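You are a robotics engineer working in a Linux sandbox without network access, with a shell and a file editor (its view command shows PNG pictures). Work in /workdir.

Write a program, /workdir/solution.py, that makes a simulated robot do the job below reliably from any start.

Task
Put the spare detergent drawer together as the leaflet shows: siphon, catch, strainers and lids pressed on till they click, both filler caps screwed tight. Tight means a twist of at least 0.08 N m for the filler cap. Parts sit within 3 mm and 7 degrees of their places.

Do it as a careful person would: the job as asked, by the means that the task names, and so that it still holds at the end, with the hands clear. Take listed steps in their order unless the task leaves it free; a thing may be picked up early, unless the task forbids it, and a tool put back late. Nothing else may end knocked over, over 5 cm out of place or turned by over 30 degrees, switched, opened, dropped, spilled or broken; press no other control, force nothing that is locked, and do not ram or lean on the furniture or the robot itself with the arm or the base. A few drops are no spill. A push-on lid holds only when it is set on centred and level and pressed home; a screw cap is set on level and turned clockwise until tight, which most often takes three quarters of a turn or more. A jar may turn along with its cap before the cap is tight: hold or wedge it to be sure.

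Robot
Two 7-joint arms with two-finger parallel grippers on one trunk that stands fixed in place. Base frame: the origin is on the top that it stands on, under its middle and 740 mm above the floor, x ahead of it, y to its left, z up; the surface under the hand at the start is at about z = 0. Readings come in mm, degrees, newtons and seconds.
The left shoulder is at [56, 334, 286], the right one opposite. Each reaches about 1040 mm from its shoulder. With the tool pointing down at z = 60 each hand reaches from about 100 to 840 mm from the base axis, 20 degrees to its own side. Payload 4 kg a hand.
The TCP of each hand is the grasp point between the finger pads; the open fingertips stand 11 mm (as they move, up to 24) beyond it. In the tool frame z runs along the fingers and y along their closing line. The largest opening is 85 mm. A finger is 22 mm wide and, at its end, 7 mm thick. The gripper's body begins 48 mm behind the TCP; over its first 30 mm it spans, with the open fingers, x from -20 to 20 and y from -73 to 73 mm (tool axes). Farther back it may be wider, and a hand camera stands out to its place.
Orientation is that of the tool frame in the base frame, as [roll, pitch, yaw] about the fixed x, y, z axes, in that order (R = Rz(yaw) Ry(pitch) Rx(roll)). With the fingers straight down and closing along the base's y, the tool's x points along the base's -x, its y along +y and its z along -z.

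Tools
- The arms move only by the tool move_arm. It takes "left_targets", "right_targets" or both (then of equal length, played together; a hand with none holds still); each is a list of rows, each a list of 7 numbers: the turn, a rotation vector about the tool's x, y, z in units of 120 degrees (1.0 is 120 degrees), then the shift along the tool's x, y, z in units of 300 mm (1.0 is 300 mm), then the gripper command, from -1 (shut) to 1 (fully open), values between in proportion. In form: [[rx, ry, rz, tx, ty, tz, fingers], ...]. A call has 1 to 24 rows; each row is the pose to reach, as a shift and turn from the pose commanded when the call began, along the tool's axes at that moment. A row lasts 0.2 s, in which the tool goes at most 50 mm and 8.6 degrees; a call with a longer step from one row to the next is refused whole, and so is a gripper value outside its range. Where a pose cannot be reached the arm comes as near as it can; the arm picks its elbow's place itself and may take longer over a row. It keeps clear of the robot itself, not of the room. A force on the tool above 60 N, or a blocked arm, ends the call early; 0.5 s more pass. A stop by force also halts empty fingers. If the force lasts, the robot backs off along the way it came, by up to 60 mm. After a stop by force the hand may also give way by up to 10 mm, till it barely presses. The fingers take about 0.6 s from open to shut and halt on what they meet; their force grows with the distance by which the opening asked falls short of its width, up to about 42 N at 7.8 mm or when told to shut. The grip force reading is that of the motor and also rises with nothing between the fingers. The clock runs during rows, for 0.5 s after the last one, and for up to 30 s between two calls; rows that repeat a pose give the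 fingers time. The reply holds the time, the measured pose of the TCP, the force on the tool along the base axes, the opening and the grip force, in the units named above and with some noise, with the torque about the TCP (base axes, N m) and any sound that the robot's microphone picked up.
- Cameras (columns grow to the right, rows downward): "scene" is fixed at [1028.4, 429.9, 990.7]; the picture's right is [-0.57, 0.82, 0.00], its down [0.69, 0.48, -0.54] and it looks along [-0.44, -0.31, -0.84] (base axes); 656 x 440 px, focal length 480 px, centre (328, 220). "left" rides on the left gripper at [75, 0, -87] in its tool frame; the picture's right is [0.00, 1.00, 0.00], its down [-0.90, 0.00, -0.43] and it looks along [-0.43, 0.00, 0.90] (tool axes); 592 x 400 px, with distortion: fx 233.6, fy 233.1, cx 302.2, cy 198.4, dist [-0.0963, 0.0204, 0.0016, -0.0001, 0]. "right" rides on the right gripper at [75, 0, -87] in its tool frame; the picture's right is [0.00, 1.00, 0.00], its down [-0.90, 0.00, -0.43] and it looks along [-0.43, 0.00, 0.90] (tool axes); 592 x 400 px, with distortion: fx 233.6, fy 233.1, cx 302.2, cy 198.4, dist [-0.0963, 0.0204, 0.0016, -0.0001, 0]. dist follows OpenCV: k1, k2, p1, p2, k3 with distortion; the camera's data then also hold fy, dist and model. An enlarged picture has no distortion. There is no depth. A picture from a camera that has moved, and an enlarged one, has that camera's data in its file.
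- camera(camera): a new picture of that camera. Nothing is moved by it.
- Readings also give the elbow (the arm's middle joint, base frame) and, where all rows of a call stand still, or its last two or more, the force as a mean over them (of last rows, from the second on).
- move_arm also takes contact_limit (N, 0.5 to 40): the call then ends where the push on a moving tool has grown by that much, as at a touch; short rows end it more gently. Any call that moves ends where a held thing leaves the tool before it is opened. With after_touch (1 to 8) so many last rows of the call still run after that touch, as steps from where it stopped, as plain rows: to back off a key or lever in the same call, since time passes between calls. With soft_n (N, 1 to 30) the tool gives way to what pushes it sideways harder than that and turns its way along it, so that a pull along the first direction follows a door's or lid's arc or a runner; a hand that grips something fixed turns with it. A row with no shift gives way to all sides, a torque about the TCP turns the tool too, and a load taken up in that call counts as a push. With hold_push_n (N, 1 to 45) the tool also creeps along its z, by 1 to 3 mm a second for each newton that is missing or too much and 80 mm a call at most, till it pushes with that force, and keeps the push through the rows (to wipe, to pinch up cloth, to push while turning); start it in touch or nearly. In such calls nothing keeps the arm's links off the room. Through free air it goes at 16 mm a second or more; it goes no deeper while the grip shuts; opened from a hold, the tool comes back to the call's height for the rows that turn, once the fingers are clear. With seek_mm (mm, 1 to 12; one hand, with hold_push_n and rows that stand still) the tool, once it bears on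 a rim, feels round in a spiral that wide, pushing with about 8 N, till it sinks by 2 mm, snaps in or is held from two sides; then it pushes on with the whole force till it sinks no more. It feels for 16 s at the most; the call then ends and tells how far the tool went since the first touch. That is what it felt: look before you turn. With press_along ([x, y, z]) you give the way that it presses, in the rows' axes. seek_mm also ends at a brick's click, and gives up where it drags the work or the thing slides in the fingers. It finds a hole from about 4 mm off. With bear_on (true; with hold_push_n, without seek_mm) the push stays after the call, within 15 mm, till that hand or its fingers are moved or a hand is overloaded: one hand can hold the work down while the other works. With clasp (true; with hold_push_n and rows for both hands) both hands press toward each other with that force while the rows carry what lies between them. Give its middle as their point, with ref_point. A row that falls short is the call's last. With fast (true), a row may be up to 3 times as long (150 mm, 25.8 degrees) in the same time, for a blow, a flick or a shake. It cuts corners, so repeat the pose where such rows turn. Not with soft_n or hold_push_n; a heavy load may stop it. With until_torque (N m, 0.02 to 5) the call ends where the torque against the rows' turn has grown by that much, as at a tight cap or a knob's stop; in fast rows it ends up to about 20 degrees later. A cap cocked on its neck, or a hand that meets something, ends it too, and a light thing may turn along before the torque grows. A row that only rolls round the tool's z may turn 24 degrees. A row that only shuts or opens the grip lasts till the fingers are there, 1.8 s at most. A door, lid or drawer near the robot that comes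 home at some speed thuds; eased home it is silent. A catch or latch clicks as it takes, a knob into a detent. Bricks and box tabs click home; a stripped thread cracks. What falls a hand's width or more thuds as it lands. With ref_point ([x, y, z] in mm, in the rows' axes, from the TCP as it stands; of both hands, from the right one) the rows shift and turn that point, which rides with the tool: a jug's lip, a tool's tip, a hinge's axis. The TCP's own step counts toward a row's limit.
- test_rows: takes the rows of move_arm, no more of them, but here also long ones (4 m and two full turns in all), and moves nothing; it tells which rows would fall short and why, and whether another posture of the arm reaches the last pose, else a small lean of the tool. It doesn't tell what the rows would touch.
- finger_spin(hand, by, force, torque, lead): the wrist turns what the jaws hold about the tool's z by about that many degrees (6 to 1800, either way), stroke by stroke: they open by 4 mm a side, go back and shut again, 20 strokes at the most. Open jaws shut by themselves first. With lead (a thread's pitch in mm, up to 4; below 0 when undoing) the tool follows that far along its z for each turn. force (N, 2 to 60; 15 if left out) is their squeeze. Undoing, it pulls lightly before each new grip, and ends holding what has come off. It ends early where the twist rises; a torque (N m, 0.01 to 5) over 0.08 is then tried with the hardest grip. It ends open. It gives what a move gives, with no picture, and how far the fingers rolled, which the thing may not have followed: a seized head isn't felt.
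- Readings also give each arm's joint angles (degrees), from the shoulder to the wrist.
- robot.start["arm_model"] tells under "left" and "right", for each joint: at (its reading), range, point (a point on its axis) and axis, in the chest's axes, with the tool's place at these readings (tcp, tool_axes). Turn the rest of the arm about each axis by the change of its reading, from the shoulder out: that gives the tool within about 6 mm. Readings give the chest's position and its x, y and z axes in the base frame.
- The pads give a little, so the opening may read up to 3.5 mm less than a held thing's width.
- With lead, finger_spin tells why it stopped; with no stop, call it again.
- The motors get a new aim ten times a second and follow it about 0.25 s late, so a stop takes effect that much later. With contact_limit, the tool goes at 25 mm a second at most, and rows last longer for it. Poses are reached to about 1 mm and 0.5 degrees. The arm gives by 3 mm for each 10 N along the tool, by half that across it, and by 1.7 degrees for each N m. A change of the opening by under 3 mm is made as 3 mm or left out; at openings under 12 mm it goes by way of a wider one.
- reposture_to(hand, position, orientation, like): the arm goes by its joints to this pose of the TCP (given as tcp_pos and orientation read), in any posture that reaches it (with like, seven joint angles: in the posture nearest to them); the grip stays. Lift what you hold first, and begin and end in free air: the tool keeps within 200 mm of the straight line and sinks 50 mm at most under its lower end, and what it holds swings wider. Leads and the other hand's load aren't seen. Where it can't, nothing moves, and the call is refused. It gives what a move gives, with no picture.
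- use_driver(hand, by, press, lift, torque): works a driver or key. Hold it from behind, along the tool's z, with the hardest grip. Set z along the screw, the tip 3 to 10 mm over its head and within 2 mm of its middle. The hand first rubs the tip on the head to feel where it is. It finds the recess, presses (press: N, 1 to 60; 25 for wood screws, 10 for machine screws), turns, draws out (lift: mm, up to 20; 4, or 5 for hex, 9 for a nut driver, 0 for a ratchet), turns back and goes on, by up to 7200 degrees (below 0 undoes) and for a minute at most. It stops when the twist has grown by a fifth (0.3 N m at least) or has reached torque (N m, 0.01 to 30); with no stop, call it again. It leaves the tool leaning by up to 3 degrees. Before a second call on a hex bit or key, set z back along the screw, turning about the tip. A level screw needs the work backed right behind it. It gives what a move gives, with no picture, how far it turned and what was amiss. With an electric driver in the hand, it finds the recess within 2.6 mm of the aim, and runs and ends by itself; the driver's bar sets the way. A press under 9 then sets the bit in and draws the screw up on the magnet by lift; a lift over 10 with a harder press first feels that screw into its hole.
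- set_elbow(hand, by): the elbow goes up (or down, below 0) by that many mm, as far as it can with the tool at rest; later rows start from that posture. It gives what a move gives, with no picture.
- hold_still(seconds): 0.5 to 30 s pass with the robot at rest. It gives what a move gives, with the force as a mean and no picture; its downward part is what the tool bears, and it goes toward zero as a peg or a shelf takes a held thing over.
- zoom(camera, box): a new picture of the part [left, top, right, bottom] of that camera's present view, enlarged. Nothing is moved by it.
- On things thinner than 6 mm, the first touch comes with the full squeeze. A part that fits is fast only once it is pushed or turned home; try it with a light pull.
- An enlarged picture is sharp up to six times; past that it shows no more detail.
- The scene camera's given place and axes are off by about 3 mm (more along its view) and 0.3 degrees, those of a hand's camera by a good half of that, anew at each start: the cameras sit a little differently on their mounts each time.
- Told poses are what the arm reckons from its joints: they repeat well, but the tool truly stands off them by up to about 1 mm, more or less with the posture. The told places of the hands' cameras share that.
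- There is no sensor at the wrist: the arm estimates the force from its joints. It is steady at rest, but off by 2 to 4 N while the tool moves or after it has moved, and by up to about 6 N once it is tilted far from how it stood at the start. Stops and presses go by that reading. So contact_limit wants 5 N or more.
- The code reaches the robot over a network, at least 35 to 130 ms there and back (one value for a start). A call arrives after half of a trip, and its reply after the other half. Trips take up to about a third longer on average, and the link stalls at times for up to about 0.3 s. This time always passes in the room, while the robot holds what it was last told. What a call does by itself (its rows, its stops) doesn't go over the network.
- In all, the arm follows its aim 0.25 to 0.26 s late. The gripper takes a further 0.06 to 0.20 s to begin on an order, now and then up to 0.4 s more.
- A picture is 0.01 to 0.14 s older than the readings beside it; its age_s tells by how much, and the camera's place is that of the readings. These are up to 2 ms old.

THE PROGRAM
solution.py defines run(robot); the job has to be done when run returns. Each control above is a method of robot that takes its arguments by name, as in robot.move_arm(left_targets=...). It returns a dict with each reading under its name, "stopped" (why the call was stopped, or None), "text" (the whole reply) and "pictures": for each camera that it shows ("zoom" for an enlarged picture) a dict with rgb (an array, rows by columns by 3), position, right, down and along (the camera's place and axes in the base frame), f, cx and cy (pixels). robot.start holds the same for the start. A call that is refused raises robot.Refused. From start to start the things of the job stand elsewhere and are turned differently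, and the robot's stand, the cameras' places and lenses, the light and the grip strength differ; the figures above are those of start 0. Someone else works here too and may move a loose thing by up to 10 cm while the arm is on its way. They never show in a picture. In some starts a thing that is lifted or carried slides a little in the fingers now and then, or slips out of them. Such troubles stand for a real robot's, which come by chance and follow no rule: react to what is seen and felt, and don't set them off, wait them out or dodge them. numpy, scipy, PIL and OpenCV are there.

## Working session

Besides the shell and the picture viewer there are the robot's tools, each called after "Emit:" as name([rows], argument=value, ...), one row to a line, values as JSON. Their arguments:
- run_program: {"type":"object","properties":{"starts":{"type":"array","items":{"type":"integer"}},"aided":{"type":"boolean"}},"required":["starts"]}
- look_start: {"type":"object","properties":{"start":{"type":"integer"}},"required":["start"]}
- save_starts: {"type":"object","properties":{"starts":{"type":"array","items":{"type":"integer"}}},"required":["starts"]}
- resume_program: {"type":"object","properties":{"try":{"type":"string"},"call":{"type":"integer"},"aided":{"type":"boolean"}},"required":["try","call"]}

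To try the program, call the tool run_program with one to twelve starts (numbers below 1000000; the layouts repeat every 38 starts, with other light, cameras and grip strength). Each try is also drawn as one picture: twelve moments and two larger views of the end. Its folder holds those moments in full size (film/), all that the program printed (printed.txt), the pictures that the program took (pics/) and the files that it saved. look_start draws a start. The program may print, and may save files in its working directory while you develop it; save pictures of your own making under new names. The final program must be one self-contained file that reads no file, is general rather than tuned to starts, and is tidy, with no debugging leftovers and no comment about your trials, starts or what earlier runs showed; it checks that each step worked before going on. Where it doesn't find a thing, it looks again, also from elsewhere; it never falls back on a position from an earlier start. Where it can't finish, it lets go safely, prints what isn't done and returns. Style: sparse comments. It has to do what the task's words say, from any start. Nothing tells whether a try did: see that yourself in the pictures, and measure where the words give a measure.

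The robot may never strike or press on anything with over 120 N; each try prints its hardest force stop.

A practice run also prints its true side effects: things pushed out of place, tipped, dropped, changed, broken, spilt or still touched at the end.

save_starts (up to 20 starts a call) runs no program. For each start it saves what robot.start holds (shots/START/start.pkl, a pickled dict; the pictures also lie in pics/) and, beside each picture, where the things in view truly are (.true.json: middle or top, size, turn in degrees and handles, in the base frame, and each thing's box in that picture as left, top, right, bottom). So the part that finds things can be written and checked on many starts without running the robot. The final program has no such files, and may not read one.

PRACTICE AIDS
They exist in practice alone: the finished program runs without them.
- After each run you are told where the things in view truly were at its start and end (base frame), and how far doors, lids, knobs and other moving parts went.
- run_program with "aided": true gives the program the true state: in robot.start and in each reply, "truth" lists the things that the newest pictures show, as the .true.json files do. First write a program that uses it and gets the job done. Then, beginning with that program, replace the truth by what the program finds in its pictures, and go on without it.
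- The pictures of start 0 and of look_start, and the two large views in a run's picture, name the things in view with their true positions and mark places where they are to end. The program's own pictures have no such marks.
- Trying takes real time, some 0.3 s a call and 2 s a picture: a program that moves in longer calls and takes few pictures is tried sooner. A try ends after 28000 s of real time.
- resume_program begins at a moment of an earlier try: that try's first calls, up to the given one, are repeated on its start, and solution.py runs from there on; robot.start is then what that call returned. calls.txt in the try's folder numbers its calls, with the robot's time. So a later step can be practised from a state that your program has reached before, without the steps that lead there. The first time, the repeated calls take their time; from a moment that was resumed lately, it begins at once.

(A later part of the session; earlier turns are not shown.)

View /tmp/m.png

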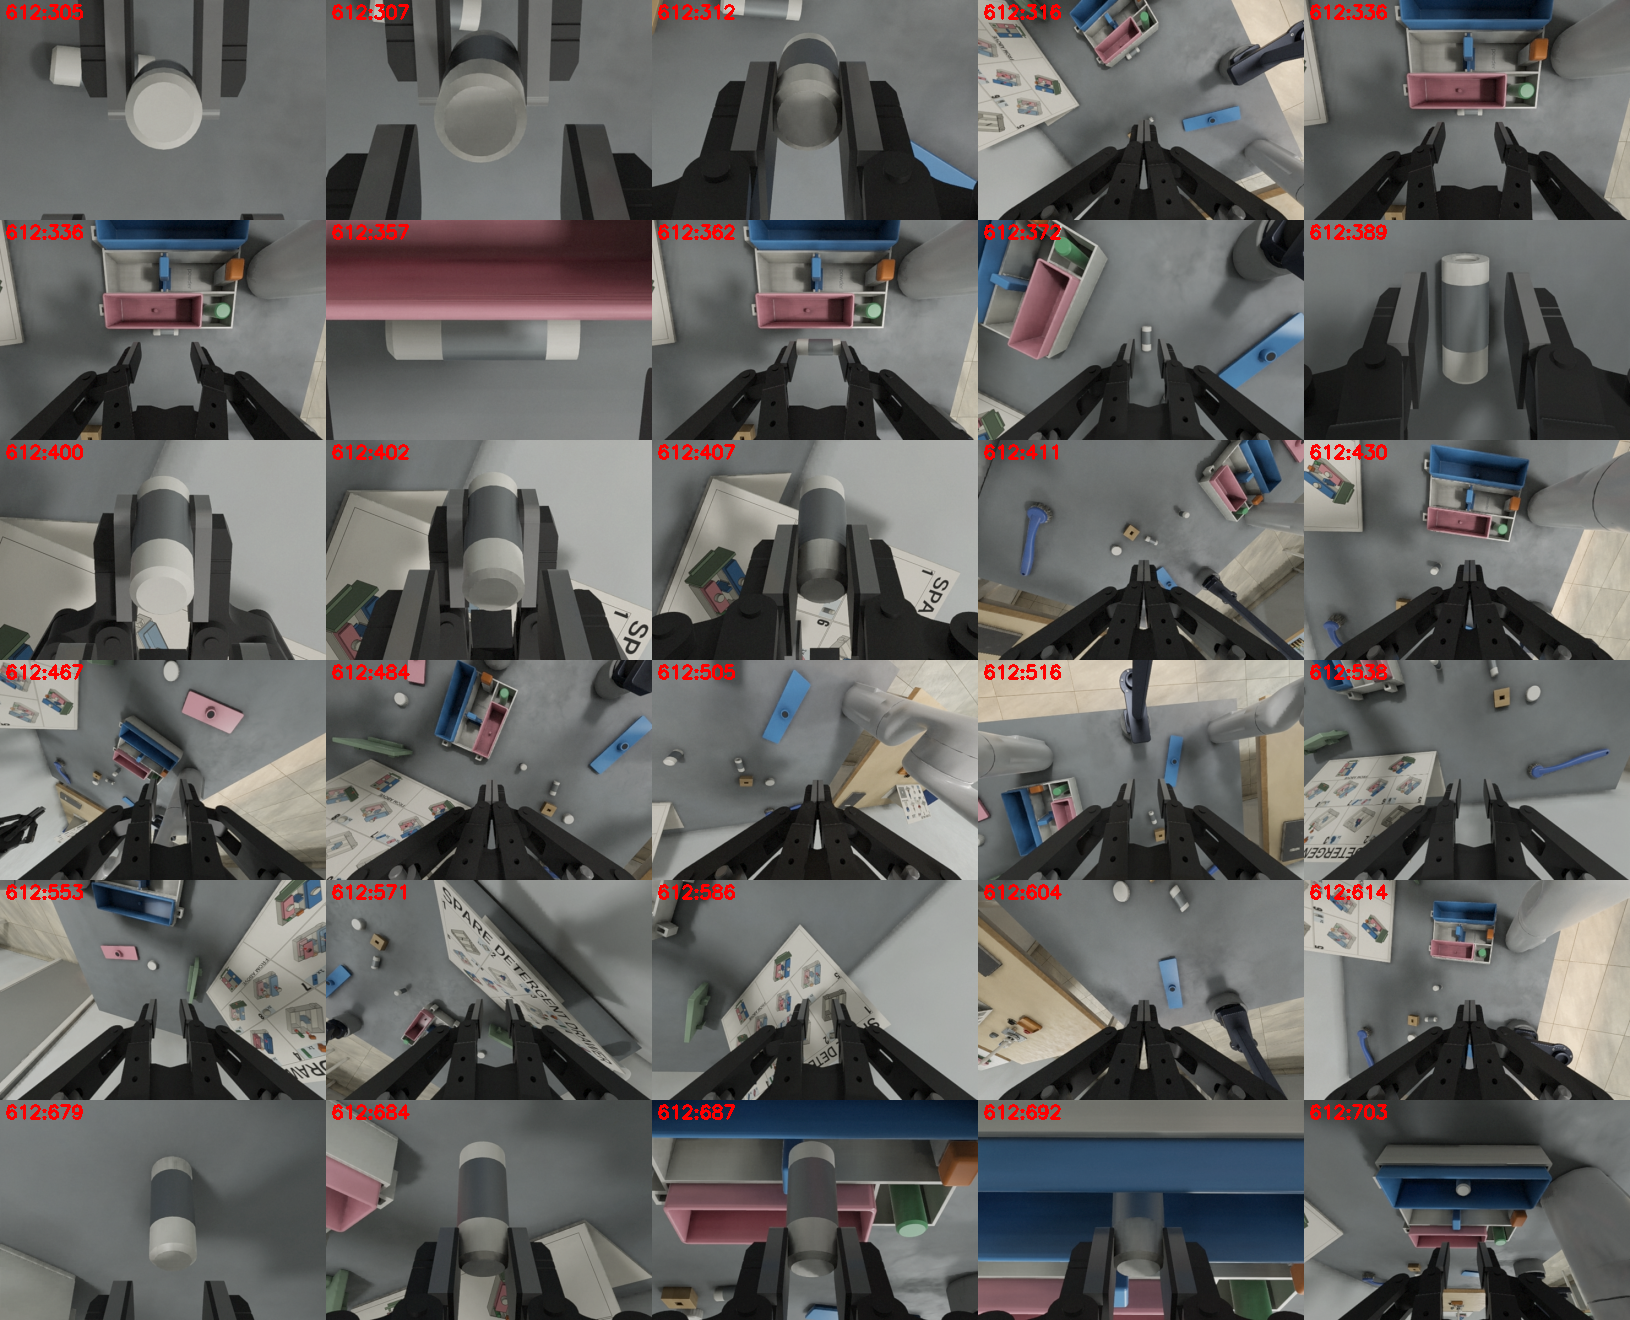

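View /tmp/m2.png

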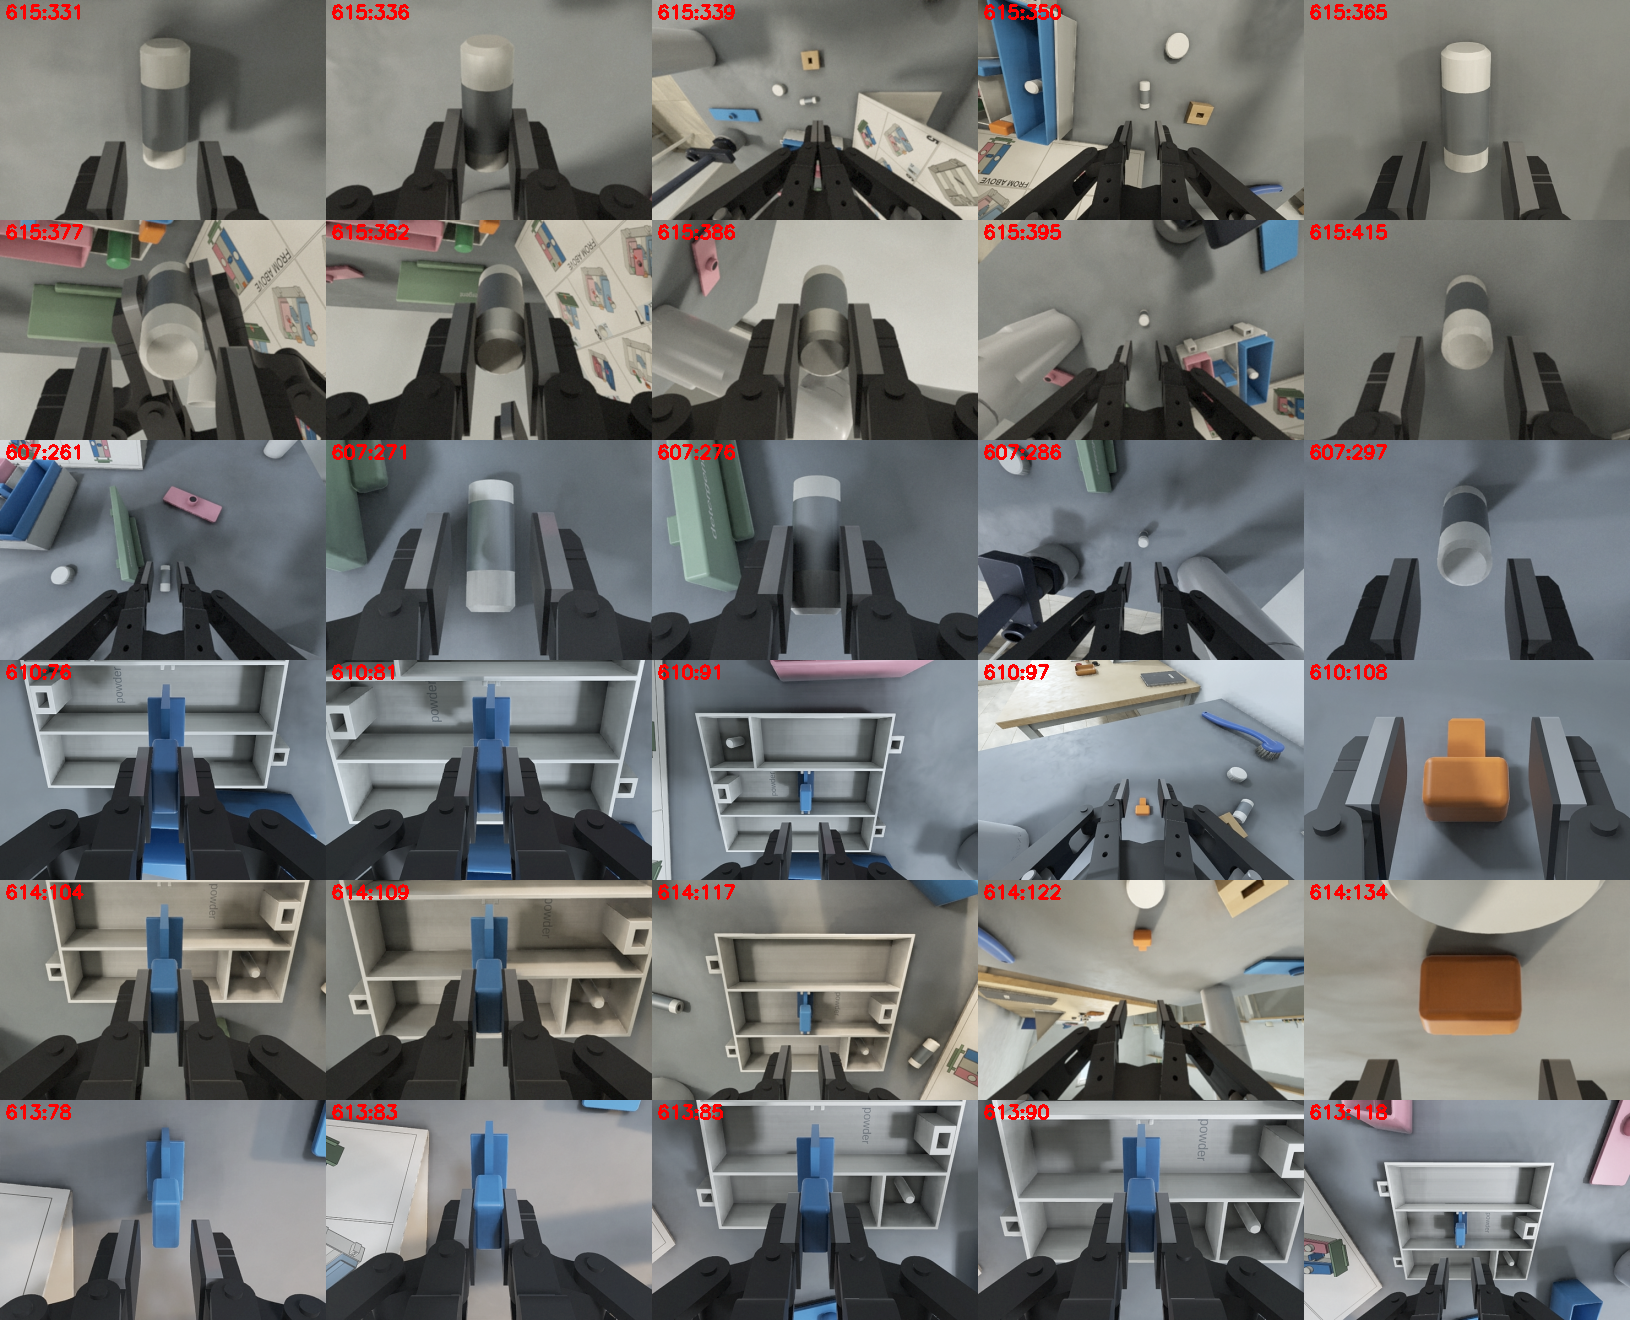

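```bash
cd /workdir && cat > /tmp/v3.py <<'E'
import cv2,glob,numpy as np,json
def picmap(r):
    calls=[int(l.split()[0]) for l in open(r+'/calls.txt') if 'zoom' in l]
    fs=sorted(glob.glob(r+'/pics/*_zoom.json'),key=lambda f:int(f.split('/')[-1].split('_')[0]))
    return dict(zip(calls[::-1],fs[::-1]))
def im(M,s,k,sz):
    i=cv2.imread(M[k][:-4]+'png'); i=(255*(cv2.resize(i,sz,interpolation=cv2.INTER_AREA)/255)**.65).astype(np.uint8); cv2.putText(i,f'{s}:{k}',(5,18),0,.6,(0,0,255),2); return i
def sheet(n,ims,c):
    while len(ims)%c: ims.append(ims[0]*0)
    cv2.imwrite(n,np.vstack([np.hstack(ims[i:i+c]) for i in range(0,len(ims),c)]))
A=[];B=[]
for s in range(606,618):
    R=f'runs/082_start{s}'; M=picmap(R); L=[None]+[l.split()[3] for l in open(R+'/calls.txt')]
    G=[]
    for k in sorted(M):
        if k-1 not in M: G.append([])
        G[-1].append(k)
    whole=lambda k: json.load(open(M[k]))['f']<260
    holds=[g[0] for g in G if len(g)==1 and L[g[0]-4:g[0]]==['move_arm']*4]
    sus=[g[0] for p,g in zip(G,G[1:]) if g[0]>holds[0] and L[g[0]-1]=='reposture_to' and whole(g[0]) and len(g)!=3 and not(whole(p[0]) and L[p[0]-1]=='reposture_to')]
    ins=[i for i in range(1,len(G)-1) if len(G[i-1])==3 and len(G[i])==3 and G[i][0]-G[i-1][0] in(4,5) and G[i+1][0]-G[i][-1]>5]
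    print(s,'searches at',sus,'inserts',len(ins),'holds',len(holds))
    for k in sus:
        p=max(g[0] for g in G if g[0]<k); A+=[im(M,s,p,(326,220)),im(M,s,k,(326,220))]
    for j in (5,6): B.append(im(M,s,G[ins[j]+1][-1],(266,180)))
sheet('/tmp/m.png',A,4); sheet('/tmp/m2.png',B,6)
E
python3 /tmp/v3.py
```

```text
606 searches at [] inserts 12 holds 16
607 searches at [] inserts 12 holds 15
608 searches at [] inserts 12 holds 16
609 searches at [] inserts 12 holds 16
610 searches at [] inserts 13 holds 16
611 searches at [] inserts 12 holds 15
612 searches at [316, 411, 776] inserts 12 holds 20
613 searches at [] inserts 12 holds 16
614 searches at [] inserts 12 holds 15
615 searches at [339] inserts 12 holds 18
616 searches at [] inserts 12 holds 16
617 searches at [] inserts 12 holds 16
```

View /tmp/m.png

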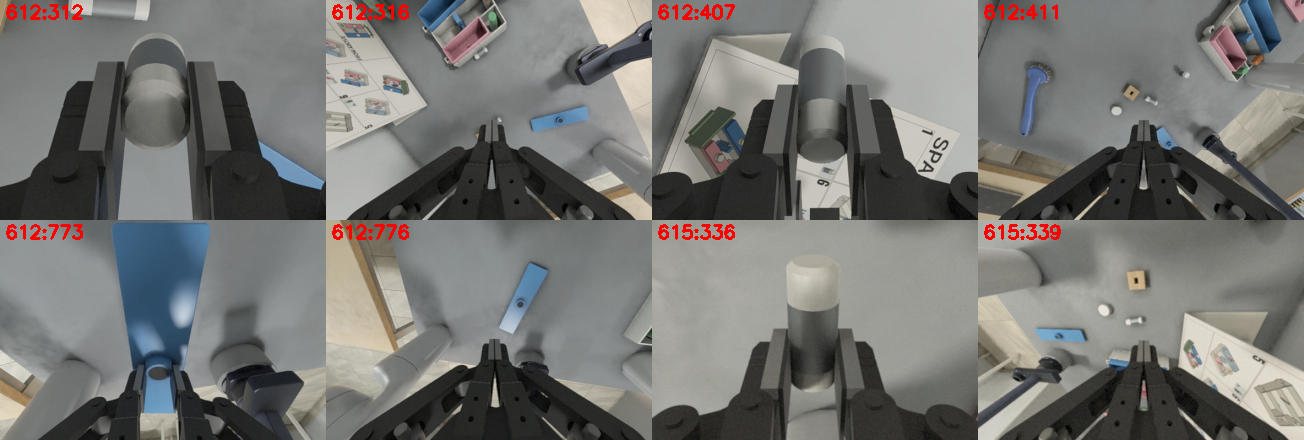

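View /tmp/m2.png

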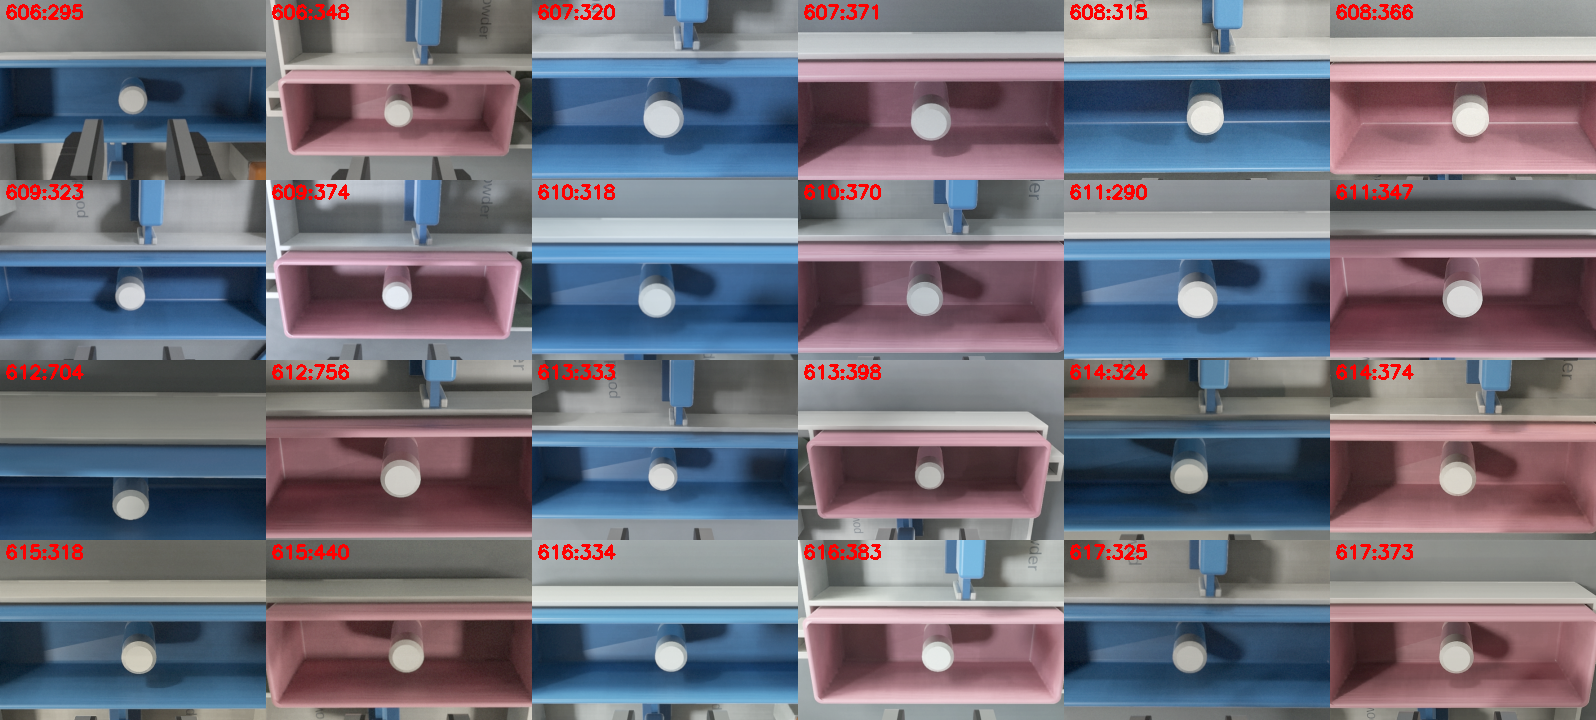

